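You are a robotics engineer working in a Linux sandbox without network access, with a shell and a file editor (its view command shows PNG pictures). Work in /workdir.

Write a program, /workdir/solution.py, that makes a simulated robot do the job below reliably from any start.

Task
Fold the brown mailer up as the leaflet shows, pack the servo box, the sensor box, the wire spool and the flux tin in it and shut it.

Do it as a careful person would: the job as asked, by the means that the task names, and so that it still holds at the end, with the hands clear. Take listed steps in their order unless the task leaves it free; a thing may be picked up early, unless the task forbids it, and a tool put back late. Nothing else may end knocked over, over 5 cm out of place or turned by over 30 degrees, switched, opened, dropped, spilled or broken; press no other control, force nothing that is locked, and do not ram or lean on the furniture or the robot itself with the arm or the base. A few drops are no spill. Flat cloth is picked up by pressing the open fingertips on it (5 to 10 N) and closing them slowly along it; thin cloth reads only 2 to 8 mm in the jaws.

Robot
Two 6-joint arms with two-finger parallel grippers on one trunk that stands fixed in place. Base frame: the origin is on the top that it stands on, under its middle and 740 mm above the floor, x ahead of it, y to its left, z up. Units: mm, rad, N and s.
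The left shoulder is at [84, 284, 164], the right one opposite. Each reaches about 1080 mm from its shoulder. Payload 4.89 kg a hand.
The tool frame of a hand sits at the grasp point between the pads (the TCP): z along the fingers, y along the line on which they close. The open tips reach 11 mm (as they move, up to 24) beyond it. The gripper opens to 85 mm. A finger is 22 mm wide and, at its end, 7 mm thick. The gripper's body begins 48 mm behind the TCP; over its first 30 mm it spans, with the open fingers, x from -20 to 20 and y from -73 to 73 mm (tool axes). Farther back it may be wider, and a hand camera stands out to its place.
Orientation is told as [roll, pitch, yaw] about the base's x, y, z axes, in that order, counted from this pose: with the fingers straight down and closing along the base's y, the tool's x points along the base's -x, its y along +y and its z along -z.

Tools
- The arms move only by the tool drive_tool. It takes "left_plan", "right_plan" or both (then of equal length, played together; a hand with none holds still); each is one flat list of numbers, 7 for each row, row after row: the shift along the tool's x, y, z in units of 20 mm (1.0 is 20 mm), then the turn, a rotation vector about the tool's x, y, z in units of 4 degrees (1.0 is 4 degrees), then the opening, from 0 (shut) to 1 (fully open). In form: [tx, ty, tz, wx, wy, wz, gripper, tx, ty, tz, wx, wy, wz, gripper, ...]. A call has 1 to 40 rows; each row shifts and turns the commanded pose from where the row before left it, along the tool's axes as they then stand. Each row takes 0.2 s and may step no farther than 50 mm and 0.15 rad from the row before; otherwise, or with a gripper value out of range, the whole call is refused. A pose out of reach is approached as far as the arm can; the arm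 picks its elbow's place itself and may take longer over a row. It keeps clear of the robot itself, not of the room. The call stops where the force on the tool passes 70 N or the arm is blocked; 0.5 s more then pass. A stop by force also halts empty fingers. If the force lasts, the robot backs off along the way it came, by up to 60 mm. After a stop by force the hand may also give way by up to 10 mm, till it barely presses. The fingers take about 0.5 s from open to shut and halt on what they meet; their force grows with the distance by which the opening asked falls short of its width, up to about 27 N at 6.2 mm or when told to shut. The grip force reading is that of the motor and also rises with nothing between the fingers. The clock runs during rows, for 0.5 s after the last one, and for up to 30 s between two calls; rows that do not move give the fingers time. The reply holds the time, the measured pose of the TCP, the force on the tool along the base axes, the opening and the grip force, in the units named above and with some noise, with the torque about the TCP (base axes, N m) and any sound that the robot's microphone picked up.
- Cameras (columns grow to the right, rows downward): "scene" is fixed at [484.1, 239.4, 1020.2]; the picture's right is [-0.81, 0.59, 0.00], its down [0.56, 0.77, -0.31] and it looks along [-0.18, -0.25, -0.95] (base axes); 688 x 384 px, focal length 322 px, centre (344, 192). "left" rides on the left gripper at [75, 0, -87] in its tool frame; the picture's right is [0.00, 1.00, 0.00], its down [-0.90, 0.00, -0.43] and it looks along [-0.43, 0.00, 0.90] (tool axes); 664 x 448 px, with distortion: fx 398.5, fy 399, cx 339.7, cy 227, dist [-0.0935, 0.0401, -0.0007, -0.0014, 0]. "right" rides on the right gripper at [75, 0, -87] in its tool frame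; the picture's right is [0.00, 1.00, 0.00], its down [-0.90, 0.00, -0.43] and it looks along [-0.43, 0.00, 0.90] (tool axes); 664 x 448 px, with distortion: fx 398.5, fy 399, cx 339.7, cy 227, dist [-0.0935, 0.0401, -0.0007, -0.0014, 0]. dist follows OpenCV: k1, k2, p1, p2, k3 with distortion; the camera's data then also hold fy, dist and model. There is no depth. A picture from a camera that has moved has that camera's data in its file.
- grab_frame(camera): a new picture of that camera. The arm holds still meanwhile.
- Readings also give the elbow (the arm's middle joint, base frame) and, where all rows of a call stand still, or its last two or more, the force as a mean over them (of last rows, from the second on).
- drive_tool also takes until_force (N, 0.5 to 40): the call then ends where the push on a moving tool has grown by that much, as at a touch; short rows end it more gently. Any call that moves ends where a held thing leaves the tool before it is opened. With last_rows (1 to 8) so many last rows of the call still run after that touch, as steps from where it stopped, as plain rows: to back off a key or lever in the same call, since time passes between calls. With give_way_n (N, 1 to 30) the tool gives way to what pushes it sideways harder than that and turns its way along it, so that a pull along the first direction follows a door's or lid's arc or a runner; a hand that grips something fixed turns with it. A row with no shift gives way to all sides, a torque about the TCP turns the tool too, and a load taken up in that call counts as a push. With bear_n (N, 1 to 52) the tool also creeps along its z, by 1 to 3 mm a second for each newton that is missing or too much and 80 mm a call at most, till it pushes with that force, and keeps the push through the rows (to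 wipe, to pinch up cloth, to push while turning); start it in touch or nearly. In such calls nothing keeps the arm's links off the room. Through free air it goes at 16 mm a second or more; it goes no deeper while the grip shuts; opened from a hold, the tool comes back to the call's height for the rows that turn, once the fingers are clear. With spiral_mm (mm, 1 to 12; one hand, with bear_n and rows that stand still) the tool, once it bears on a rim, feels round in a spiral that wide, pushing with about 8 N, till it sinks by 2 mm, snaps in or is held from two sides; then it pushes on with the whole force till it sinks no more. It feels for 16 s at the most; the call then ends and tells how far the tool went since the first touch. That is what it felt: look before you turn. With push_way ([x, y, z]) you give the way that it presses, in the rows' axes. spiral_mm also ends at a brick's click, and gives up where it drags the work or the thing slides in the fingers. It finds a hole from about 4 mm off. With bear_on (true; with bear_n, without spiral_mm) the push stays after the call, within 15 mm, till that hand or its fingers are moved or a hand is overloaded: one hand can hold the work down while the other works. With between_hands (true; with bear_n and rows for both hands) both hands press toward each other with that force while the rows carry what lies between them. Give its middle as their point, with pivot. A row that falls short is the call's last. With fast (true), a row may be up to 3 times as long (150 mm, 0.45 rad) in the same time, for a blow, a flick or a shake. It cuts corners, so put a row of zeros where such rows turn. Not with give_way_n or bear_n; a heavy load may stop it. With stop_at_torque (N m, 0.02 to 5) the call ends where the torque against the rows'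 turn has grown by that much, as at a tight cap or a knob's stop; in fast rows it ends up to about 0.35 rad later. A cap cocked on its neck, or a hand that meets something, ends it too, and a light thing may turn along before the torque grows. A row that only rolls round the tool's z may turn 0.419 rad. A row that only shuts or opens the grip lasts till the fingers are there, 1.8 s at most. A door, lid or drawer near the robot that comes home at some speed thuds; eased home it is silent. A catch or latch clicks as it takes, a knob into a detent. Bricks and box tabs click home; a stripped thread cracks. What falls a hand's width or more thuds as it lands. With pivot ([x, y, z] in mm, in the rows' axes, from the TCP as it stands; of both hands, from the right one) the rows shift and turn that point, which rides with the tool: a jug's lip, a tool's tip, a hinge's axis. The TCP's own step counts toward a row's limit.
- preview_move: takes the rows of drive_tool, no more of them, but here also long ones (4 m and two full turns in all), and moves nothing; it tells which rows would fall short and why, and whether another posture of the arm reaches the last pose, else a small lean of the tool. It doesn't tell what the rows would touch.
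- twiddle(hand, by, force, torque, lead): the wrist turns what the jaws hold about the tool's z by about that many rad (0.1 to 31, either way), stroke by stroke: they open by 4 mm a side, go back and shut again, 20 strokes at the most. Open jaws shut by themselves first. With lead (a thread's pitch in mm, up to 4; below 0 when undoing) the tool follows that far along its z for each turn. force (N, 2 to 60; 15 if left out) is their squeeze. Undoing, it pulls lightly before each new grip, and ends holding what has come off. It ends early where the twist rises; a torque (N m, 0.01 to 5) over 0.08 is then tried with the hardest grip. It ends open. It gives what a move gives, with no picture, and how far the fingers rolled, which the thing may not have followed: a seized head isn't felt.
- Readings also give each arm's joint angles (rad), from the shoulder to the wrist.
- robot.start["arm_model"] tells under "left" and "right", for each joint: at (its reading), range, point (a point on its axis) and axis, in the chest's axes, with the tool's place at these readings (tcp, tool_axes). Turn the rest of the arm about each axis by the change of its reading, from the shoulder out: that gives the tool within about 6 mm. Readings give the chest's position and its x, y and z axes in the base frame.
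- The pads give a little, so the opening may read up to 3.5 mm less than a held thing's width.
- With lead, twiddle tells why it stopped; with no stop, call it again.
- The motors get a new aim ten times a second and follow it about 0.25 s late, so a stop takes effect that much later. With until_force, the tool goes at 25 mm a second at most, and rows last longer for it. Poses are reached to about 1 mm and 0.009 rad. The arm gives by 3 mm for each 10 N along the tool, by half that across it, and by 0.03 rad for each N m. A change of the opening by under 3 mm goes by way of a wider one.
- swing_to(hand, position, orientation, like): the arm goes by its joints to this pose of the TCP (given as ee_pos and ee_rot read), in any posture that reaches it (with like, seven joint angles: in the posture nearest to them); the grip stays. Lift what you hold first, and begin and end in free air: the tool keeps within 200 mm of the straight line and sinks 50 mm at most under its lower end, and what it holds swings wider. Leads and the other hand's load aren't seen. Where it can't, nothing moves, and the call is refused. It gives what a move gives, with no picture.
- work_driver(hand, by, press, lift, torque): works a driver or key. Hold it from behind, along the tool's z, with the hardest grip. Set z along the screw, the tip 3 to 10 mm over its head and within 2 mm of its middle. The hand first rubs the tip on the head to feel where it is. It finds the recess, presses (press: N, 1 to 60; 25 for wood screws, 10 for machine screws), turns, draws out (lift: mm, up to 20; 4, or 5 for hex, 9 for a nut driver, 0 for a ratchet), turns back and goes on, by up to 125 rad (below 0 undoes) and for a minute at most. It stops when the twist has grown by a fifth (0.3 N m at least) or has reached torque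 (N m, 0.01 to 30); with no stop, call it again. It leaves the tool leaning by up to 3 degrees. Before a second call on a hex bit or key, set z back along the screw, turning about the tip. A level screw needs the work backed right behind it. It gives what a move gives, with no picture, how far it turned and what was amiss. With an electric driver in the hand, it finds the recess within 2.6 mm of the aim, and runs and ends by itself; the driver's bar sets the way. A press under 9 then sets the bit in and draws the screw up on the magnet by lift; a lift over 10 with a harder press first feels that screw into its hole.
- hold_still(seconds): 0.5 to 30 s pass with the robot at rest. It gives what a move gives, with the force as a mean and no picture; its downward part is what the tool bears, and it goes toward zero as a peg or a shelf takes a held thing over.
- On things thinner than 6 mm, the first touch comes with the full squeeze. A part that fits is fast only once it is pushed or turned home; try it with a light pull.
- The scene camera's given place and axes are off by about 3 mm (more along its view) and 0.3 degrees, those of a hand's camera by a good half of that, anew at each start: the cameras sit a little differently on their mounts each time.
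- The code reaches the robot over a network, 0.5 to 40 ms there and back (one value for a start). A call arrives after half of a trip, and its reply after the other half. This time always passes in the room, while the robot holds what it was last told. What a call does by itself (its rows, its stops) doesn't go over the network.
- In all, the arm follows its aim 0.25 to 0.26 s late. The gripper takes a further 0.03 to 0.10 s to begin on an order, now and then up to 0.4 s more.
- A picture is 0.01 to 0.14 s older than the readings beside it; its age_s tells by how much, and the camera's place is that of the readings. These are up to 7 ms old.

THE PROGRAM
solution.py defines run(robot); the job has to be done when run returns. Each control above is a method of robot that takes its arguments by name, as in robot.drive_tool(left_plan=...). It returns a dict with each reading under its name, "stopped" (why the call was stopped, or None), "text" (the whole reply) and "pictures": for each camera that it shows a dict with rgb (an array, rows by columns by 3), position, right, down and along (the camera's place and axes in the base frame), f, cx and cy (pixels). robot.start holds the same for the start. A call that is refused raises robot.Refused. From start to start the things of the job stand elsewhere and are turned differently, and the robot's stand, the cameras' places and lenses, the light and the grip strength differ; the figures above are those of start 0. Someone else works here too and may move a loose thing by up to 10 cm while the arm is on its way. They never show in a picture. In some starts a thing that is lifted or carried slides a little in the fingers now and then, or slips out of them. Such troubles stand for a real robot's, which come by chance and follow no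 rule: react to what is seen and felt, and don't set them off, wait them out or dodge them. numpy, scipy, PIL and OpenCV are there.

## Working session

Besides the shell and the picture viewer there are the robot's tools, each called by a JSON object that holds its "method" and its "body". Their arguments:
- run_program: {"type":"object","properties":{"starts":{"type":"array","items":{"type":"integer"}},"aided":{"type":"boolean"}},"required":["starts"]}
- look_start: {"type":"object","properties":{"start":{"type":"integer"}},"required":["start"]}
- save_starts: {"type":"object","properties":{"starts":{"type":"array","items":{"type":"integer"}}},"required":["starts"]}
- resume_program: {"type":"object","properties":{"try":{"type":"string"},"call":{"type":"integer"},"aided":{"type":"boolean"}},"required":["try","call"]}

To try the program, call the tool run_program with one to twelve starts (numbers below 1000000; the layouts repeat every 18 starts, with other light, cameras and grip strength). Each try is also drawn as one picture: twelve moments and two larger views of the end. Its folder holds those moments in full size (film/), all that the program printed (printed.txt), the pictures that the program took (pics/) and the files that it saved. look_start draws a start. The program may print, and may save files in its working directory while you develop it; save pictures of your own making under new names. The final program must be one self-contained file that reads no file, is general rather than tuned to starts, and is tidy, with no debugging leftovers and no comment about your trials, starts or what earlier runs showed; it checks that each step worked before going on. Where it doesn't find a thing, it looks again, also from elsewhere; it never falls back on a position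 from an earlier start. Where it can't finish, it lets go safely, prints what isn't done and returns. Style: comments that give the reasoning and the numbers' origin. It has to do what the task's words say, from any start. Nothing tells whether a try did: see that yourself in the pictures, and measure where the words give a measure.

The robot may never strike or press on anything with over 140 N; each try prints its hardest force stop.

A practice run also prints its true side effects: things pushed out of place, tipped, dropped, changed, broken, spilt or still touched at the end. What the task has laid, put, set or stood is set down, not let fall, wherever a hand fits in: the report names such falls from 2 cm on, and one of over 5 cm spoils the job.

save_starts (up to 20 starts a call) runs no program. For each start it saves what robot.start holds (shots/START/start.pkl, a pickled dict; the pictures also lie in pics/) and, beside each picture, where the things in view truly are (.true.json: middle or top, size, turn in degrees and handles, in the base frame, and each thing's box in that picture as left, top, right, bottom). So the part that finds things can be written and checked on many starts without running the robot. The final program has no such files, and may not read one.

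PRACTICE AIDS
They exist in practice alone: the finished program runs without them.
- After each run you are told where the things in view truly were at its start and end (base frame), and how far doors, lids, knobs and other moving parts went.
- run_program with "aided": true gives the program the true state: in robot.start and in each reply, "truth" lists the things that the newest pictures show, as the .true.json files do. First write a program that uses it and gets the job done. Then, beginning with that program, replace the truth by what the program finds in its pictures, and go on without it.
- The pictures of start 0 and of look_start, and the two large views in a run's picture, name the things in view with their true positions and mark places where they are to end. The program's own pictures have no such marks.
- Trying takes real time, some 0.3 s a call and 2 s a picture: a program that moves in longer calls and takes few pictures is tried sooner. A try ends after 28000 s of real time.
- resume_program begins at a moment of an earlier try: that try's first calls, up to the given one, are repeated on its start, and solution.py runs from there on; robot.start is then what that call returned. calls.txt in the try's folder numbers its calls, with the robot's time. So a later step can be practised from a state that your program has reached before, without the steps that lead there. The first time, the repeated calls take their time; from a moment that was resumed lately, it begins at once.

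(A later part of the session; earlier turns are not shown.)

```bash
cd /workdir; ls -la; wc -l src/*.py; cat build.sh; cat dev/dry.sh
```

```text
total 232
drwxr-xr-x  9 agent agent   4096 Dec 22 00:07 .
drwxr-xr-x 22 root  root    4096 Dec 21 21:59 ..
drwxr-xr-x  2 agent agent   4096 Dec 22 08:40 __pycache__
-rwxr-xr-x  1 agent agent    332 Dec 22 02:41 build.sh
drwxr-xr-x  2 agent agent   4096 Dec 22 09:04 dev
-rw-r--r--  1 agent agent   1268 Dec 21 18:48 geo.py
-rwxr-xr-x  1 agent agent    109 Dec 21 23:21 lg.sh
drwxr-xr-x  2 agent agent   4096 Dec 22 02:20 pics
drwxr-xr-x 85 agent agent   4096 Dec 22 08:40 runs
drwxr-xr-x 22 agent agent   4096 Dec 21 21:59 shots
-rw-r--r--  1 agent agent 172165 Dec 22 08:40 solution.py
drwxr-xr-x  2 agent agent   4096 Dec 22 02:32 src
drwxr-xr-x  3 agent agent   4096 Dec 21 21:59 start0
-rw-r--r--  1 agent agent    783 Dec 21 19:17 tab.py
-rw-r--r--  1 agent agent    767 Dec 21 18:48 tri.py
    72 src/10_math.py
   144 src/20_arm.py
   161 src/30_mailer.py
   188 src/40_plan.py
   117 src/50_robot.py
    95 src/52_view.py
   147 src/54_room.py
   321 src/56_fit.py
   102 src/58_things.py
   627 src/60_moves.py
    80 src/65_places.py
   105 src/70_bench.py
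   263 src/72_look.py
   421 src/74_work.py
   285 src/80_job.py
  3128 total
#!/bin/sh
# build.sh            -> final single file
# build.sh STOP_T OVERRIDE [extra.py] -> with the logging harness
cd /workdir
if [ -n "$1" ]; then (cat src/*.py; echo "STOP_T,OVERRIDE,RUN=$1,$2,None"; cat dev/h.py; [ -n "$3" ] && cat dev/$3) > solution.py
else cat src/*.py > solution.py; fi; python3 -m py_compile solution.py
#!/bin/sh
cd /workdir; cat src/*.py > /tmp/dry_src.py
for k in "$@"; do echo $k; done | xargs -P2 -I{} sh -c 'OMP_NUM_THREADS=1 OPENBLAS_NUM_THREADS=1 timeout 500 python3 dev/dry2.py {} > /tmp/dry_{}.txt 2>&1'
for k in "$@"; do echo "== $k: slides $(grep -c slide /tmp/dry_$k.txt) troubles $(grep -c '^(' /tmp/dry_$k.txt) trees $(grep -c trees /tmp/dry_$k.txt) $(grep -h 'Not fin\|Error' /tmp/dry_$k.txt) $(tail -1 /tmp/dry_$k.txt)"; done
```

```bash
cd /workdir; cat src/80_job.py
```

```text
# ---------------------------------------------------------------------------- the job
STARTED = 11.0  # a flap that stands this steep lets the fingertips in under its rim
MOST_TRIES, MOST_MISHAPS = 5, 10
SPRUNG_LIDS = [{"lid": lid, "tuck": 70.0} for lid in (42.0, 53.0, 62.0)]  # about SET_SHARE of a right angle


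class Step:
    """A piece of folding: its task, the Worker's method that carries it out, and what Lookout.look is to expect after it."""

    def __init__(self, name, make_task, action, outcomes, limits):
        self.name, self.make_task, self.action, self.outcomes, self.limits = name, make_task, action, outcomes, limits

    def task(self):
        return self.make_task()


def side_name(s):
    return "right" if s > 0 else "left"


class Job(Worker):
    """Each stage of the leaflet lists the steps that the pictures show to be still open; they are done till none is left."""

    def __init__(self, robot):
        super().__init__(robot)
        self.tries, self.rng = collections.Counter(), np.random.default_rng(2)
        self.owed = None  # the arguments of a look that has to be taken before anything else is done
        self.clicked, self.lid_down = {s: False for s in SIDES}, False

    def short(self, name, angle, good, enough):
        """Whether a step is due. After two tries, less will do."""
        return angle < (good if self.tries[name] < 2 else enough)

    def pushes(self, dwell, tilt=0):
        return functools.partial(self.push, dwell=dwell, tilt=tilt)

    def wall_steps(self, F):
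        """Flat card cannot be gripped, so each wall is first started by its outermost rim."""
        def ears(wall, value):
            return {(wall + " ear", s): value for s in SIDES}

        if F["front"] < STARTED:
            yield Step("start the front wall", lambda: Task(picks(F, ["front"], [(x, -WALL_Y - WALL_HEIGHT) for x in (-55, -32, 32, 55)],
                                                                  50, 15), ON_FLOOR), self.pick, [{"front": 22}], {"front": (0, 60)})
        elif self.short("fold the front wall", F["front"], 83, 76):
            yield Step("fold the front wall", lambda: Task(front_pushes(F), ON_FLOOR), self.pushes(10),
                       [{"front": 87, **ears("front", -10)}, {}], {"front": (0, 105), **ears("front", (-35, 10))})
        if F["back"] < 28 and F["back"] + F["lid"] + F["tuck"] < STARTED:
            yield Step("start the tuck flap", lambda: Task(picks(F, ["tuck"], [(x, TUCK_END) for x in (-30, 0, 30)], 55, 15), ON_LID),
                       self.pick, [{"tuck": 23}], {"tuck": (0, 60)})
        elif F["back"] < 28:
            yield Step("raise the back wall", lambda: Task(back_raises(F), ON_FLOOR + ON_SIDE_FLAPS), self.pushes(2),
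                       [{"back": 44}, {}], {"back": (0, 75), "tuck": (0, 50)})
        elif self.short("fold the back wall", F["back"], 70, 62):
            yield Step("fold the back wall", lambda: Task(back_overbends(F), lid_stops(F), ("lid", "tuck")), self.pushes(10),
                       [{"back": 80, "lid": -29, **ears("back", -7)}, {}],
                       {"back": (30, 100), "lid": (-50, 20), "tuck": (0, 50), **ears("back", (-35, 10))})

    def ear_steps(self, F):
        for s, wall in itertools.product(SIDES, ("back", "front")):
            ear, name = (wall + " ear", s), f"fold the {side_name(s)} {wall} ear"
            if self.short(name, F[ear], 79, 70):
                yield Step(name, lambda ear=ear: Task(ear_pushes(F, ear), ON_FRONT), self.pushes(10), [{ear: 87}, {}],
                           {ear: (-25, 115), wall: (F[wall] - 14, F[wall] + 6)})

    def side_steps(self, F):
        """One side is finished before the other is begun, for its double wall is what keeps the box square."""
        for s in sorted(SIDES, key=lambda s: -F["outer", s]):
            outer, top, inner = double_wall(s)[:3]
            name, caught = f"roll the {side_name(s)} side in", latched(F, -s)
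            if latched(F, s) and (self.clicked[s] or self.tries[name] >= 3):
                continue
            if F[outer] < 25 and F[top] < 25:
                yield Step(f"raise the {side_name(s)} side", lambda s=s: Task(side_raises(F, s), ON_DOUBLE_WALL[-s] if caught else ON_FRONT, tilt=s),
                           self.pushes(3, s), [{outer: 47}, {}], {outer: (0, 90)})
            else:
                moves = (side_rolls if F[top] + F[inner] < 50 else side_rerolls)({**F, "back": 90}, s)
                holds = (ON_DOUBLE_WALL[-s],) if caught else (ear_clamps(F, -s), [("back ear", -s)])
                yield Step(name, lambda moves=moves, holds=holds: Task(moves, *holds), functools.partial(self.latch, s=s),
                           [{**{panel: 90 for panel in double_wall(s)}, "back": 89}, {outer: 50, top: 42, inner: 67}, {}],
                           {outer: (20, 62), top: (32, 70), inner: (46, 90), "back": (65, 95)})
            if F[outer] > 25:
                return

    def latch(self, hand, move, s):
        self.clicked[s] = self.roll(hand, move)
        self.let_go()

    def wing_steps(self, F):
        for s in SIDES:
            wing, name = ("wing", s), f"fold the {side_name(s)} wing"
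            if F["lid"] < 30 and self.short(name, F[wing], 87, 82):
                yield Step(name, lambda s=s: Task(wing_pushes(F, s), tuck_clamps(F), ["tuck"]), self.pushes(10),
                           [{wing: 93}, {}], {wing: (-10, 130)})

    def lid_steps(self, F):
        holds = wall_top_holds(1) + wall_top_holds(-1), double_wall(1) + double_wall(-1)
        sights = [{}], {"lid": (-40, 70), "tuck": (20, 130)}
        if F["lid"] < 30 and self.short("bend the tuck flap", F["tuck"], 45, 35):
            yield Step("bend the tuck flap", lambda: Task(tuck_bends(F), *holds), functools.partial(self.bend, dwell=8),
                       [{"tuck": 58}, {}], {"tuck": (10, 110), "lid": (F["lid"] - 14, F["lid"] + 25)})
        elif not shut(F):
            yield Step("tuck the lid in", lambda: Task(lid_sweeps(F), *holds), self.shut_lid, *sights)
        elif not self.lid_down:
            yield Step("see that the lid stays down", lambda: Task(lid_presses(F)), self.check_lid, *sights)

    def shut_lid(self, hand, move):
        self.lid_down = False
        self.tuck_in(hand, move)
        self.see_lid()

    def check_lid(self, hand, move):
        self.lid_down = self.try_lid(hand, move)
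        self.see_lid()

    def see_lid(self):
        """The hands keep clear of a lid that has sprung up till they have seen that it has not."""
        self.mailer = self.mailer.folded(SPRUNG_LIDS[1])
        self.let_go()
        if not self.might_be(SPRUNG_LIDS).any():
            self.mailer = self.mailer.folded({"lid": 90.0, "tuck": 90.0})

    def next_step(self, steps, slides, mishaps):
        """The first step that the hands can do in comfort; failing that, the mailer is slid, and None is returned.
        The more often that was done already, the less comfort is asked for."""
        merits = []
        if mishaps in (3, 6, 8) and not slides and self.make_room(steps[0].task, elsewhere=True):
            return None
        for step in steps:
            step.task.shake(self.rng, 2 * max(mishaps, self.tries[step.name] - 1))
            merits.append((step.task.staff(self.room, self.mailer, self.holding) or [-np.inf])[0] - step.task.ideal)
            if merits[-1] > -(7 if self.mailer.folds["front"] > 70 else 12) - 4 * slides - mishaps:
                return step
        if slides < 8 and any(self.make_room(step.task) for step in steps):
            return None
        if not np.nanmax(merits + [-np.inf]) > -np.inf:
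            raise NoWay(f"the hands find no way to {steps[0].name}")
        return steps[np.nanargmax(merits)]

    def recover(self, trouble, mishaps):
        """Get the hands off the mailer. If that has not helped before, the arms start afresh from plain postures."""
        print(f"({trouble})")
        self.room.caution = np.clip(self.room.caution + trouble.caution, -8, 15)
        self.owed = self.owed or dict(place=8.0)
        self.retreat()
        lost = isinstance(trouble, Lost)
        if mishaps % 2 == 0:
            for hand in HANDS + HANDS[:1]:
                with contextlib.suppress(Trouble):
                    self.go_home(hand)
        if lost and mishaps > 1:
            self.seek_mailer()

    def catch_up(self):
        if self.owed:
            self.look(**self.owed)
            self.owed = None

    def carry_out(self, step):
        hand, move = self.prepare(step.task)
        print(step.name)
        self.tries[step.name] += 1
        # If the step is broken off, it is likeliest that nothing has changed.
        self.doubted, self.owed = False, dict(outcomes=step.outcomes[::-1], limits=step.limits, place=8.0)
        step.action(hand, move)
        self.owed = dict(outcomes=step.outcomes, limits=step.limits)
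        self.catch_up()

    def fold(self, stage):
        slides = mishaps = 0
        while True:
            try:
                self.catch_up()
                steps = list(stage(self.mailer.folds))
                if not steps or self.tries[steps[0].name] >= MOST_TRIES:
                    break
                step = self.next_step([step for step in steps if self.tries[step.name] < MOST_TRIES], slides, mishaps)
                slides = 0 if step else slides + 1
                if step:
                    self.carry_out(step)
                    mishaps = self.room.caution = 0
            except Trouble as trouble:
                slides, mishaps = 0, mishaps + 1
                if mishaps > MOST_MISHAPS:
                    raise
                self.recover(trouble, mishaps)
        if steps:
            raise Trouble(f"{MOST_TRIES} tries to {steps[0].name} failed")

    def in_place(self, thing, tolerance):
        if thing.place is None:
            return False
        off = self.mailer.from_base(np.r_[thing.place[:2], 0])[:2] - thing.spot
        askew = 0 if thing.round else wrap(thing.place[2] - self.mailer.yaw, 180)
        return length(off) + abs(askew) / 3 < tolerance

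    def fetch(self, thing, mishaps):
        """Bring one thing into the box, or to its spot if it is in there already."""
        task = Task(stowings(self.mailer.folds, thing), fetch_from=thing.slab().origin)

        def ways():
            """(merit, hand, move) for each hand that can both take the thing and stow it."""
            pairs = [(task.staff(self.room, self.mailer, None, [hand]), self.best_grasp(thing, thing.grips(), [hand])) for hand in HANDS]
            return [(staffing[0] + grasp.merit, *staffing[1:3]) for staffing, grasp in pairs if staffing and grasp]

        def draw_near(elsewhere):
            hands = [hand for hand in HANDS if self.best_grasp(thing, thing.grips(), [hand])] or HANDS
            if elsewhere or (task.staff(self.room, self.mailer, None, hands) or [-np.inf])[0] < task.ideal - 7:
                self.make_room(task, hands, elsewhere)
            self.let_go()

        self.let_go()
        if thing.foot != CARD:
            draw_near(mishaps % 3 == 2)
            if (self.best_grasp(thing, thing.grips()) or [-np.inf])[0] < -4:
                self.bring_out(thing)
                draw_near(False)
        if not ways():
            raise NoWay(f"no hand can take the {thing.name} into the box")
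        _, hand, move = max(ways(), key=lambda way: way[0] + self.rng.uniform(0, 5 * mishaps))
        self.clear_away(OTHER[hand], self.swept(hand, move))
        self.pick_up(thing, thing.grips(), hand)
        self.stow(hand, move, thing)
        self.doubted = False

    def put_back(self, thing):
        """A thing that is still in a hand goes back to where it was taken from."""
        with contextlib.suppress(Surprise):
            if self.arms.carrying:
                self.check_load(thing)
                self.set_down(thing)

    def pack(self, thing):
        print(f"pack the {thing.name}")
        for attempt in range(MOST_MISHAPS + 2):
            try:
                self.put_back(thing)
                if self.owed or thing.place is None:
                    self.catch_up()
                    self.search(thing)
                if not self.in_place(thing, 7 + 2 * attempt):
                    self.fetch(thing, attempt)
                thing.packed = self.in_place(thing, 7 + 2 * attempt)
            except Trouble as trouble:
                self.recover(trouble, attempt + 1)
            if thing.packed:
                self.room.caution = 0.0
                return
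        raise Trouble(f"the {thing.name} does not get to its place")

    def stand_clear(self):
        self.let_go()
        for hand in HANDS:
            with contextlib.suppress(Trouble):
                self.park(hand, (self.mailer.origin[None] + BOX_HEIGHT / 2 * EZ, np.array([110.0])))

    def work(self):
        self.survey()
        for stage in (self.wall_steps, self.ear_steps, self.side_steps):
            self.fold(stage)
        for thing in self.things:
            self.pack(thing)
        self.fold(self.wing_steps)
        self.fold(self.lid_steps)
        if self.might_be([{("wing", s): 5.0} for s in SIDES]).any():
            raise Trouble("a wing of the lid may be sticking out")
        self.stand_clear()


def run(robot):
    job = Job(robot)
    try:
        job.work()
        print("The mailer is folded, packed and shut.")
    except (Trouble, robot.Refused) as trouble:
        print(f"Not finished: {trouble}.")
        print("Not packed:", ", ".join(thing.name for thing in job.things if not thing.packed) or "nothing")
        print("The mailer is not known to be shut.")
        with contextlib.suppress(Trouble, robot.Refused):
            if job.mailer:
                job.unload()
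                job.retreat()
```

```bash
cd /workdir; cat src/65_places.py src/70_bench.py src/74_work.py
```

```text
# ---------------------------------------------------------------------------- choosing a place
GRID = np.array([28.0, 28.0, 15.0])  # steps in x, y and yaw
SWEEP = np.array([1.0, 1.0, 2.0])  # mm that count for one of each


def roominess(room, place):
    """A merit for keeping the mailer away from the table's edges, and from the mast and the arms' feet, where little can be done with it."""
    feet = np.hypot(place[0] - ARM_BASE[0], abs(place[1]) + ARM_BASE[1])
    return np.minimum([feet - 310, length(place[:2]) - 250, 2 * (room.on_table(place * [1, 1, 0]) - 150)], 0).sum() / 35


class Places:
    """The places on a grid round the present one to which the mailer can be slid over the table."""

    def __init__(self, room, mailer, grips, holding=None):
        # Fingertips that only press on the card can shift it a little way, and cannot turn it.
        turns, grid = (range(24), GRID) if grips[0].clamps else ([0], GRID / 2)
        cells = np.array(list(itertools.product(range(-19, 20), range(-19, 20), turns)))
        places = mailer.place + cells * grid
        rims = rim_points(mailer.folds)
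        # From a tight spot the mailer may be taken anywhere that is no tighter.
        least = min(0, room.card_slack(mailer.origin + rims @ mailer.axes.T))
        free = room.on_table(places * [1, 1, 0]) >= min(75, room.on_table(mailer.origin))
        for some in (rims[::12], rims):
            chunks = np.array_split(places[free], free.sum() * len(some) // 20000 + 1)
            free[free] = np.concatenate([room.card_slack(placed(chunk, some)[0]) for chunk in chunks]) >= least - 0.01
        cells, self.places = cells[free], places[free]
        index = np.full((41, 41, 24), -1)
        index[tuple(cells.T)] = np.arange(len(cells))
        self.start = index[0, 0, 0]
        steps = np.array([step for step in itertools.product((-1, 0, 1), repeat=3) if step > (0, 0, 0)])
        neighbours = index[tuple(((cells[:, None] + steps) % index.shape).T)].T
        first, step = np.nonzero(neighbours >= 0)
        second, legs = neighbours[first, step], length(steps * grid * SWEEP)[step]
        self.costs, self.ways = np.full(len(cells), np.inf), {}
        for hand, grip in itertools.product(HANDS, grips):
            if holding != (hand, grip) and self._slack(room, hand, grip, mailer.place[None], slice(None), False)[0].min() < 0:
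                continue
            slack, q = self._slack(room, hand, grip, self.places, [1], True)
            slack = slack.min(1)
            slack[self.start] = max(slack[self.start], 1)
            good = (np.minimum(slack[first], slack[second]) > 0) & (np.abs(q[first, 0] - q[second, 0]).max(1) < 1)
            weights = legs * (1 - comfort(np.maximum(slack[second], 1)))
            graph = csr_matrix((weights[good], (first[good], second[good])), (len(cells),) * 2)
            costs, before = dijkstra(graph, False, self.start, return_predecessors=True)
            costs += 100 * grip.cost + (0 if holding == (hand, grip) else 250)
            self.ways.update({i: (hand, grip, before) for i in np.flatnonzero(costs < self.costs)})
            self.costs = np.minimum(self.costs, costs)

    @staticmethod
    def _slack(room, hand, grip, places, keys, rough):
        p, axes = placed(places, grip.p[keys])
        return room.pose_slack(hand, p, axes[:, None] @ grip.R[keys], grip.opening, rough)[:2]

    def best(self, merit_at, good_enough, tries=150):
        """The (merit, hand, grip, chain of places) that leads to a place of high merit, or None.
        Places are sampled, near ones first, and later more and more around the best so far."""
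        rng, best, untried = np.random.default_rng(0), None, np.isfinite(self.costs)
        for attempt in range(4 * tries):
            if not untried.any() or (best and (best[0] > good_enough or attempt > tries)):
                break
            weights = untried / (self.costs + 100) ** 2
            if best and attempt % 2:
                offsets = self.places - self.places[best[1]]
                offsets[:, 2] = wrap(offsets[:, 2])
                weights = untried / (length(offsets * SWEEP) + 20) ** 6
            i = rng.choice(len(weights), p=weights / weights.sum())
            untried[i] = False
            merit = merit_at(self.places[i]) - self.costs[i] / 500
            if np.isfinite(merit) and (best is None or merit > best[0]):
                best = merit, i
        if best is None:
            return None
        hand, grip, before = self.ways[best[1]]
        chain = [best[1]]
        while chain[-1] != self.start:
            chain.append(before[chain[-1]])
        return best[0], hand, grip, self.places[chain[::-1]]



# ---------------------------------------------------------------------------- getting about
LOAD_RADIUS = np.array([42.0])  # round the middle of the pads, enough for any of the things to pack
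HOMES = np.array(list(itertools.product((150.0, 300, 450), (-280, -420, -560), (330, 430))))  # for the right hand


class Bench:
    """The robot at its table: gets the hands about."""

    def __init__(self, robot):
        self.arms = Arms(robot)
        self.room = self.leaflet = self.mailer = self.holding = None

    def slack_function(self, hand, opening, alone=False):
        other = self.arms.balls(OTHER[hand])
        other = [part[-len(LINK_RADII):][FIXED_LINKS] for part in other] if alone else other
        card = list(self.mailer.slabs().values()) if self.mailer else []
        gripper = np.zeros(len(gripper_balls(opening)[1]), bool)
        moving, outer = ~np.r_[gripper, FIXED_LINKS], ~np.r_[gripper, LOW_LINKS]

        def slack_of(q):
            slack, balls, radii = self.room.arm_slack(hand, q, opening)
            if self.arms.carrying == hand:
                load = balls[..., :PAD_BALLS, :].mean(-2, keepdims=True)
                slack = np.minimum(slack, slab_gap(card + self.room.things, load, LOAD_RADIUS))
            # Work may lie closer to the leaflet than travel should, so a lack of that gap counts for less.
            past_leaflet = slab_gap([self.leaflet], balls[..., outer, :], radii[outer]) - LEAFLET_GAP
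            return np.minimum.reduce([slack, ball_gap(balls, radii, *other) - HANDS_GAP - 6 - self.room.caution,
                                      np.maximum(past_leaflet, past_leaflet / 4),
                                      slab_gap(card, balls[..., moving, :], radii[moving]) - 12])
        return slack_of

    def path_to(self, hand, p, R, opening, alone=False, detours=True):
        goal, reach = inverse_kinematics(hand, p, R)
        slack_of = self.slack_function(hand, max(opening, self.arms.opening[hand]), alone)
        if reach < 0 or slack_of(goal) < -12:
            return None
        return find_path(hand, self.arms.joints(hand), goal, slack_of, self.arms.trail[hand], detours)

    def travel(self, hand, p, R, opening):
        """Take a hand through free air to a pose; the other arm makes way if need be."""
        path = self.path_to(hand, p, R, opening)
        if path is None and not self.holding:
            wanted = self.path_to(hand, p, R, opening, alone=True)
            if wanted:
                line = np.vstack([joint_line(a, b, 90) for a, b in zip(wanted, wanted[1:])])
                self.park(OTHER[hand], self.room.arm_slack(hand, line, opening, rough=True)[1:])
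                path = self.path_to(hand, p, R, opening)
        if path is None:
            raise NoWay(f"the {hand} arm has no free way")
        self.arms.follow(hand, path, opening, rest=2)

    def park(self, hand, *keep_off):
        """Take an arm to the nearest posture that is well clear of some sets of balls."""
        arms = self.arms
        now, opening = arms.joints(hand), arms.opening[hand]
        balls = np.vstack([np.column_stack([b.reshape(-1, 3), np.resize(r, b.size // 3)]) for b, r in keep_off])
        balls = np.vstack([balls, balls + [0, 0, 70, 0]])  # an arm that hangs just over the other one boxes it in
        balls = balls[np.unique(np.round(balls / 25), axis=0, return_index=True)[1]]

        def gap_at(q):
            own, radii = self.room.arm_slack(hand, q, opening, rough=True)[1:]
            moving = length(own - ARM_BASE * MIRROR[hand] * [1, 1, 0.5]) > 125
            return ball_gap(own[moving], radii[moving], balls[:, :3], balls[:, 3])

        if gap_at(now) > 45:
            return
        p, R = arms.aim[hand]
        rng = np.random.default_rng(1)
        upright = tool_axes(np.degrees(np.arctan2(R[1, 0], R[0, 0])))
        p = p + rng.normal(size=(300, 3)) * [200, 200, 0] + EZ * rng.uniform(0, 350, (300, 1))
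        q, reach = inverse_kinematics(hand, p, np.array([R, upright] * 150))
        slack_of = self.slack_function(hand, opening)
        q = q[(reach > 0.05) & (slack_of(q) > 3)]
        gap = np.array([gap_at(posture) for posture in q])
        cost = length((q - now) * JOINT_SWEEP) + 8 * np.maximum(80 - gap, 0) + 15 * np.maximum(20 - slack_of(q), 0)
        for i in [i for i in np.argsort(cost) if gap[i] > HANDS_GAP + 15][:6]:
            path = find_path(hand, now, q[i], slack_of, arms.trail[hand])
            if path:
                return arms.follow(hand, path)
        raise NoWay(f"the {hand} arm cannot make way")

    def clear_away(self, hand, *keep_off):
        """Park an arm; if the other one has it boxed in, that one draws back first."""
        try:
            self.park(hand, *keep_off)
        except Trouble:
            balls, radii = self.arms.balls(hand)
            self.park(OTHER[hand], (balls, radii + 90))
            self.park(hand, *keep_off)

    def go_home(self, hand):
        """Take an arm to a plain posture in open air on its own side, from which most ways are free."""
        arms, p = self.arms, HOMES * MIRROR[hand]
        q, reach = inverse_kinematics(hand, p, np.broadcast_to(TOOL_DOWN, (len(p), 3, 3)))
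        slack_of = self.slack_function(hand, arms.opening[hand])
        slack = np.minimum(slack_of(q), 100 * reach)
        for i in np.argsort(-slack)[:2]:
            path = slack[i] > 0 and find_path(hand, arms.joints(hand), q[i], slack_of, arms.trail[hand])
            if path:
                return arms.follow(hand, path)

    def swept(self, hand, move):
        return self.room.pose_slack(hand, *self.mailer.to_base(move.p, move.R), move.opening)[2:]


# ---------------------------------------------------------------------------- working
HOLD_FORCE, DRAG_FORCE = 37.0, 7.0
ENTRY_FORCE, JAM_FORCE = 8, 32  # a hand that comes in should meet nothing, and no crease takes more than 20 N
DRAG_SHARE, DRAG_STROKE = 0.75, 100.0  # the card follows the fingertips by only this share of their way
DRAG_GRIPS = [hold for hold in ON_FLOOR + ON_LID if hold.cost < 1.5 and abs(hold.p[3, 0] + 18 * hold.R[3, 0, 2]) < 5]
LEANS = (0, 15, -15, 30, -30, 45, -45)
Grasp = collections.namedtuple("Grasp", "merit hand grip opening")


class Worker(Lookout):
    """Carries moves out."""

    def __init__(self, robot):
        super().__init__(robot)
        self.grasp = None  # the last one with which a thing was taken
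        self.barred = []  # places to which the mailer could not be slid from the present one

    def press(self, hand, way, newtons, farthest):
        """Go on that way, by so many mm at most, till the hand presses with this force."""
        arms = self.arms
        z = arms.aim[hand][1][:, 2]
        give = 0.15 * (way + z * (z @ way))  # the arm gives 0.3 mm per N along the tool, half that across
        gone = 0.0
        while gone < farthest:
            missing = newtons + arms.force(hand) @ way
            if missing < 0.15 * newtons:
                return
            step = give * missing if missing < newtons - 3 else way * min(2.5, newtons * give @ way)
            arms.shift(hand, step, step=2, rest=2)
            gone += length(step)
        raise Trouble(f"the {hand} hand met nothing to press on")

    def take_hold(self, hand, hold, *keep_off, newtons=HOLD_FORCE):
        """The other arm first gets clear of the hold and of some more sets of balls."""
        if self.holding == (hand, hold):
            try:
                return self.park(OTHER[hand], *keep_off) if keep_off else None
            except Trouble:
                pass
        self.let_go()
        arms = self.arms
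        self.clear_away(OTHER[hand], self.swept(hand, hold), *keep_off)
        self.travel(hand, *hold.poses(self.mailer, entering=True)[0], hold.opening)
        self.glance(hand)
        poses, (p, R) = hold.poses(self.mailer, entering=True), hold.poses(self.mailer)[3]
        arms.vet(hand, poses[1:] + [(p - (0 if hold.clamps else 0.3 * newtons) * EZ, R)])
        arms.drive(hand, poses[1:3], step=25, rest=1)
        arms.drive(hand, poses[3:], step=5, rest=2)
        self.holding = hand, hold
        if not hold.clamps:
            return self.press(hand, -EZ, newtons, 22)
        arms.drive(hand, [], 0, rest=4)
        if not 1.0 < arms.width(hand) < 14:
            raise Trouble("the fingers missed the card")
        if hold.entry[0] is not hold.p:
            arms.drive(hand, hold.poses(self.mailer)[3:], step=2)
            self.press(hand, -EZ, 7, 6)
            self.set_back_wall(hand)

    def set_back_wall(self, hand):
        """The hand that has a back ear in its jaws turns the wall till the pictures show it at BACK_HELD."""
        for _ in range(3):
            self.mailer = self.mailer.folded({"back": BACK_HELD})
            lid = self.mailer.folds["lid"]
            self.look(limits={"back": (78, 97), "lid": (lid - 8, lid + 8)}, keenness=0.6)
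            lack = BACK_HELD - self.mailer.folds["back"]
            if abs(lack) < 1.7:
                return
            self.arms.drive(hand, [self.mailer.to_base(*with_back_wall(*self.in_mailer(hand), lack))], step=2, rest=2)
        self.mailer = self.mailer.folded({"back": BACK_HELD})

    def let_go(self):
        if self.holding:
            hand, hold = self.holding
            way_out = self.swept(hand, hold)
            if ball_gap(*way_out, *self.arms.balls(OTHER[hand])).min() < HANDS_GAP + 6:
                with contextlib.suppress(Trouble):
                    self.park(OTHER[hand], way_out)
            poses, self.holding = hold.poses(self.mailer), None
            poses = [(p + (self.arms.aim[hand][0] - poses[3][0]) * [1, 1, 0], R) for p, R in poses]
            if hold.clamps:
                self.arms.drive(hand, [], hold.opening, rest=3)
            self.arms.drive(hand, poses[2:3], step=4)
            self.arms.drive(hand, poses[1::-1], step=30)

    def retreat(self):
        """After a step that went wrong, each hand leaves the card along its fingers, the holding one last."""
        arms, card = self.arms, list(self.mailer.slabs().values())
        for hand in HANDS:
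            p, R = arms.aim[hand]
            if not (self.holding and self.holding[0] == hand) and min(slab_gap(card, *arms.balls(hand)), p[2] - 50) < 20:
                with contextlib.suppress(Trouble):
< truncated lines 279-328 >
...r abs(grip.p[3, 1]) < 10)]
        return [some for some in (plain, grips) if some]

    def make_room(self, task, hands=HANDS, elsewhere=False):
        """Slide the mailer to where the hands are less cramped at a task, and from where they can get it
        away again. Returns whether there was such a place."""
        def merit_at(place):
            if any(length((place - other) * SWEEP) < 80 for other in self.barred + [self.mailer.place] * elsewhere):
                return -np.inf
            return (task.staff(self.room, self.mailer.moved(*place), None, hands) or [-np.inf])[0] + roominess(self.room, place)

        def merit_with_exit(place):
            merit = merit_at(place)
            if np.isfinite(merit) and grips[0].clamps:
                p, R = self.mailer.moved(*place).to_base(np.array([g.p for g in grips]), np.array([g.R for g in grips]))
                merit += comfort(max(self.room.pose_slack(hand, p, R, 36.0, True)[0].min(1).max() for hand in HANDS) - 8)
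            return merit

        for grips in self.grips_to_slide():
            found = Places(self.room, self.mailer, grips, self.holding).best(merit_with_exit, task.ideal - 3)
            if found and found[0] > merit_at(self.mailer.place) + 1:
                self.barred.append(found[3][-1])
                self.slide(*found[1:])
                self.barred.clear()
                return True
        return False

    def prepare(self, task):
        """Bring the hands into place for a task. Returns the working hand and its move."""
        staffing = task.staff(self.room, self.mailer, self.holding)
        if staffing is None:
            raise NoWay("the hands cannot get at the mailer")
        _, hand, move, hold = staffing
        if hold:
            self.take_hold(OTHER[hand], hold)
        else:
            self.let_go()
            self.clear_away(OTHER[hand], self.swept(hand, move))
        self.travel(hand, *move.poses(self.mailer)[0], move.openings[0])
        self.glance(hand)
        self.arms.vet(hand, move.poses(self.mailer)[1:])
        return hand, move

    def pick(self, hand, move):
        """Start a flat flap by the friction of the fingertips on its rim."""
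        arms, mailer = self.arms, self.mailer
        poses = move.poses(mailer)
        (above, R), out = poses[1], mailer.axes @ move.out
        for newtons in move.newtons + np.array([0, 1, 2]):
            arms.drive(hand, poses[1:2], step=25, rest=2)
            # The tips have to bear lightly on the table to meet a rim that is only 3 mm high.
            arms.shift(hand, -EZ * (7.0 + arms.pose(hand)[0][2] - above[2]), step=3, rest=2)
            arms.shift(hand, 0.3 * max(arms.force(hand)[2] - 1.5, 0) * EZ - 6 * out, step=3, rest=2)
            self.press(hand, -out, newtons, 16)
            start = arms.aim[hand][0] * [1, 1, 0] + EZ * (above[2] - 6)
            start, radius = start - out, move.radius - 0.3 * newtons
            angles = np.radians(np.r_[0:6:1.5, 6:move.angle:3, move.angle])
            arms.drive(hand, [(start + radius * ((np.cos(a) - 1) * out + np.sin(a) * EZ), R) for a in angles], rest=15)
            lifted = length(arms.force(hand)) > 1.8
            arms.drive(hand, poses[3:], step=12)
            if lifted:
                return
        raise Trouble("the flap keeps slipping off the fingertips")

    def push(self, hand, move, dwell=0.0, tilt=0):
        """Push a flap over, hold it there while the crease takes its set, and ease it back. A side flap
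        that lies flat is first laid on the fingertips by tilting the mailer."""
        poses = move.poses(self.mailer)
        self.arms.guarded(hand, poses[1:2], ENTRY_FORCE, step=25)
        if tilt:
            holder = self.holding[0]
            level = self.arms.aim[holder]
            self.arms.drive(holder, [self.mailer.to_base(*tilted(*self.in_mailer(holder), tilt))], step=3)
            self.arms.drive(hand, poses[2:3], step=8)
            self.arms.drive(holder, [level], step=3)
        self.arms.guarded(hand, poses[2:move.peak + 1], JAM_FORCE, step=8, rest=1)
        self.arms.wait(dwell)
        self.arms.drive(hand, poses[move.peak + 1:-1], step=12)
        self.arms.drive(hand, poses[-1:], step=30)

    def roll(self, hand, move):
        """Roll a side flap in, squeeze it against the outer wall till its tabs drop into their slots, and press it home.
        Returns whether they were heard to click."""
        arms, poses = self.arms, move.poses(self.mailer)
        clicks = arms.clicks
        arms.guarded(hand, poses[1:2], ENTRY_FORCE, step=25)
        for opening, keys in itertools.groupby(range(2, move.peak + 1), lambda k: move.openings[k]):
            arms.drive(hand, [poses[k] for k in keys], opening, step=7, rest=1)
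        arms.wait(3)
        (first, R), (last, _), rubbed, above, top, away = poses[-6:]
        astride = move.openings[-6]
        arms.drive(hand, [(first, R)], astride, step=5, rest=2)
        # The hand follows the closing fingers, so that the outer one stays on its wall.
        for asked in [*np.arange(astride - 7, 0, -7), 0, 0]:
            width = max(asked, arms.width(hand) - 7, 10)
            arms.drive(hand, [(last + (first - last) * (width - 11) / (astride - 11), R)], asked, rest=2)
        arms.drive(hand, [rubbed], step=2, rest=2)
        if arms.clicks == clicks:
            arms.shift(hand, -4 * EZ, step=2, rest=2)
        # Easing off slowly gives the tabs time to drop.
        for asked in (7, 10.2, ASTRIDE):
            arms.drive(hand, [], asked, rest=3)
        arms.drive(hand, [above], step=20)
        arms.drive(hand, [top], 0, step=4, rest=2)
        arms.shift(hand, -14 * EZ, step=2, rest=2, until_force=25)
        arms.wait(2)
        arms.drive(hand, [above], step=5)
        arms.drive(hand, [away], step=25)
        return arms.clicks > clicks

    def bend(self, hand, move, dwell):
        """Grip a flap, turn it, and let it go where it comes to rest."""
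        arms, poses = self.arms, move.poses(self.mailer)
        arms.drive(hand, poses[1:3], step=20, rest=1)
        arms.drive(hand, [], 0, rest=4)
        arms.drive(hand, poses[3:move.peak + 1], step=6)
        arms.wait(dwell)
        arms.drive(hand, poses[move.peak + 1:-2], step=6)
        arms.drive(hand, [], move.openings[-1], rest=3)
        arms.drive(hand, poses[-2:], step=20)

    def tuck_in(self, hand, move):
        """Swing the lid over, feel the tuck flap in behind the front wall, and press the lid down."""
        arms, poses = self.arms, move.poses(self.mailer)
        arms.guarded(hand, poses[1:2], ENTRY_FORCE, step=25)
        arms.drive(hand, poses[2:-6], step=6, rest=1)
        for deeper in (0, 3, 6):
            entry = [(p + deeper * self.mailer.axes @ [0, 0.85, -0.5], R) for p, R in poses[-7:-4]]
            arms.drive(hand, entry[:1], step=3, rest=1)
            if not arms.drive(hand, entry[1:], step=3, rest=1, until_force=10):
                break
        arms.drive(hand, poses[-4:-3], step=4, rest=1)
        self._press_lid(hand, poses[-3:-1], poses[-1])

    def try_lid(self, hand, move):
        """Feel whether the lid is right down, which the pictures show poorly. One that is not is pressed."""
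        above, near, probe, home = move.poses(self.mailer)
        self.arms.drive(hand, [near], step=20, rest=1)
        proud = self.arms.drive(hand, [probe], step=2, rest=2, until_force=2.5)
        if proud:
            self._press_lid(hand, [home], above)
        else:
            self.arms.drive(hand, [above], step=25)
        return not proud

    def _press_lid(self, hand, poses, away):
        arms = self.arms
        arms.drive(hand, poses + [(poses[-1][0] - 8 * EZ, poses[-1][1])], step=3, rest=2, until_force=18)
        self.press(hand, -EZ, 12, 12)
        arms.wait(12)
        arms.shift(hand, 8 * EZ, step=1.5)
        arms.drive(hand, [away], step=20)

    def best_grasp(self, thing, grips, hands=HANDS):
        """The best Grasp among some grips, or None."""
        near = [other.slab() for other in self.things if other.name != thing.name and other.place is not None]
        near += [slab for slab in self.mailer.slabs().values() if slab.corners()[:, 2].max() > CARD]
        room, options = copy.copy(self.room), []
        room.things = [self.leaflet]
        for hand, width, spare in itertools.product(hands, {grip[2] for grip in grips}, (20, 9)):
            some = [grip for grip in grips if grip[2] == width]
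            p, R = (np.array(part)[:, None] for part in zip(*[thing.gripped(*grip) for grip in some]))
            slack, q, balls, radii = room.pose_slack(hand, p - np.array([0, 30, 65, 100])[:, None] * R[..., 2], R.repeat(4, 1), width + spare)
            merits = (comfort(slack.min(1) + 2) + comfort(3 * (slab_gap(near, balls, radii).min(1) + 3)) + spare / 10
                      - length((q[:, -1] - self.arms.joints(hand)) * JOINT_SWEEP) / 600)
            options += [Grasp(merit - abs(grip[1]) / 15, hand, grip, width + spare) for merit, grip in zip(merits, some) if np.isfinite(merit)]
        return max(options, default=None)

    def pick_up(self, thing, grips, hand):
        """The thing is sought once more from just above it."""
        arms = self.arms
        for _ in range(3):
            grasp, was = self.best_grasp(thing, grips, [hand]), thing.place
            if grasp is None:
                raise Surprise(f"the {thing.name} is out of this hand's reach")
            p, R = thing.gripped(*grasp.grip)
            self.clear_away(OTHER[hand], self.room.pose_slack(hand, p - np.outer([0, 100], R[:, 2]), np.array([R, R]), grasp.opening)[2:])
            self.travel(hand, p - 100 * R[:, 2], R, grasp.opening)
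            if not self.note_things(self.view(hand), [thing]):
                raise Surprise(f"the {thing.name} is gone")
            if length((thing.place - was)[:2]) < 8 and abs(thing.place[2] - was[2]) < 10:
                break
        p, R = thing.gripped(*grasp.grip)
        arms.drive(hand, [(p - 35 * R[:, 2], R)], step=25)
        if arms.drive(hand, [(p, R)], step=5, rest=1, until_force=8):
            raise Surprise(f"a finger came down on the {thing.name}")
        arms.drive(hand, [], 0, rest=4)
        self.grasp, arms.carrying = grasp, hand
        self.check_load(thing)
        arms.drive(hand, [(p + 10 * EZ, R)], step=5)
        arms.drive(hand, [(p + 10 * EZ - 60 * R[:, 2], R)], step=20)

    def set_down(self, thing):
        """Set the thing that a hand carries down at its place on the board or the table."""
        arms, (_, hand, grip, opening) = self.arms, self.grasp
        p, R = thing.gripped(*grip)
        self.travel(hand, p + 10 * EZ - 75 * R[:, 2], R, 0)
        self.check_load(thing)
        arms.drive(hand, [(p + 28 * EZ, R)], step=15)
        arms.drive(hand, [(p - 8 * EZ, R)], step=3, until_force=3)
        if arms.pose(hand)[0][2] > p[2] + 12:
            arms.shift(hand, 60 * EZ, step=15)
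            raise Surprise(f"something is in the way of the {thing.name}")
        arms.carrying = None
        arms.drive(hand, [], opening, rest=3)
        arms.drive(hand, [(p - 100 * R[:, 2], R)], step=15, rest=2)

    def unload(self):
        """Set a carried thing down on whatever lies under it."""
        arms, hand = self.arms, self.arms.carrying
        if hand:
            arms.shift(hand, -EZ * (arms.aim[hand][0][2] - 15), step=5, until_force=3)
            arms.carrying = None
            arms.drive(hand, [], self.grasp.opening, rest=3)
            arms.shift(hand, 80 * EZ, step=15)

    def bring_out(self, thing):
        """A thing close to an arm's foot or to a wall can only be taken by a leaning hand. It is
        moved to a free spot nearby, from which it can be taken upright."""
        self.note_things(self.view_points(thing.slab().origin + ring(120, 0, 8), (380, 460)), [other for other in self.things if not other.packed])
        for other in self.things:
            if other.place is None:
                self.search(other)
        grasp, rng, best = self.best_grasp(thing, thing.grips(LEANS)), np.random.default_rng(3), (-np.inf, None)
        if grasp is None:
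            raise NoWay(f"no hand gets at the {thing.name}")
        about = [other.slab() for other in self.things if other is not thing and other.place is not None]
        about += list(self.mailer.slabs().values())
        for shift in rng.normal(size=(400, 3)) * [1, 1, 0.6] * np.linspace(60, 220, 400)[:, None]:
            moved = copy.copy(thing)
            moved.place = thing.place + shift
            around = moved.place * [1, 1, 0] + ring(42, 0, 8)
            feet = {self.support(point) for point in around}
            if feet in ({0.0}, {BOARD_TOP}) and slab_gap(about, around + 10 * EZ, 0) > 8 and self.room.on_table(around).min() > 20:
                moved.foot = feet.pop()
                grasps = self.best_grasp(moved, [grasp.grip], [grasp.hand]), self.best_grasp(moved, thing.grips())
                if all(grasps):
                    best = max(best, (sum(g.merit for g in grasps) - length(shift) / 100, moved), key=lambda spot: spot[0])
            if best[0] > -1:
                break
        if best[1] is None:
            raise Trouble(f"there is no free spot for the {thing.name}")
        self.pick_up(thing, [grasp.grip], grasp.hand)
        self.set_down(best[1])
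        thing.place, thing.foot = best[1].place, best[1].foot
        self.note_things(self.view(grasp.hand), [thing])

    def check_load(self, thing):
        if abs(self.arms.width(self.grasp.hand) - self.grasp.grip[2]) > 4:
            self.arms.carrying = None
            raise Surprise(f"the {thing.name} is not in the fingers")

    def stow(self, hand, move, thing):
        """Lower a thing till it stands on the floor, and let go of it."""
        arms = self.arms
        while True:
            self.travel(hand, *move.poses(self.mailer)[0], 0)
            self.check_load(thing)
            try:
                view = self.glance(hand)
                break
            except Surprise:
                self.look(place=8.0)
        slid = thing.slide_in(view, *arms.pose(hand))
        poses = [(p - slid * R[:, 0], R) for p, R in move.poses(self.mailer)]
        arms.drive(hand, poses[1:2], step=20)
        if not arms.drive(hand, poses[2:3], step=5, until_force=4):
            arms.shift(hand, -12 * EZ, step=2, until_force=3)
        if arms.pose(hand)[0][2] > poses[3][0][2] + 12:
            raise Surprise(f"something is in the way of the {thing.name}")
        arms.carrying = None
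        arms.drive(hand, [], move.opening, rest=3)
        thing.place, thing.foot = self.spot_for(thing), CARD
        arms.shift(hand, 10 * EZ, step=5)
        arms.drive(hand, poses[:1], step=20, rest=2)
        if not self.note_things(self.view(hand), [thing]):
            with contextlib.suppress(Trouble):  # it was felt to stand on the floor, so it is there unless it shows elsewhere
                self.search(thing)
```

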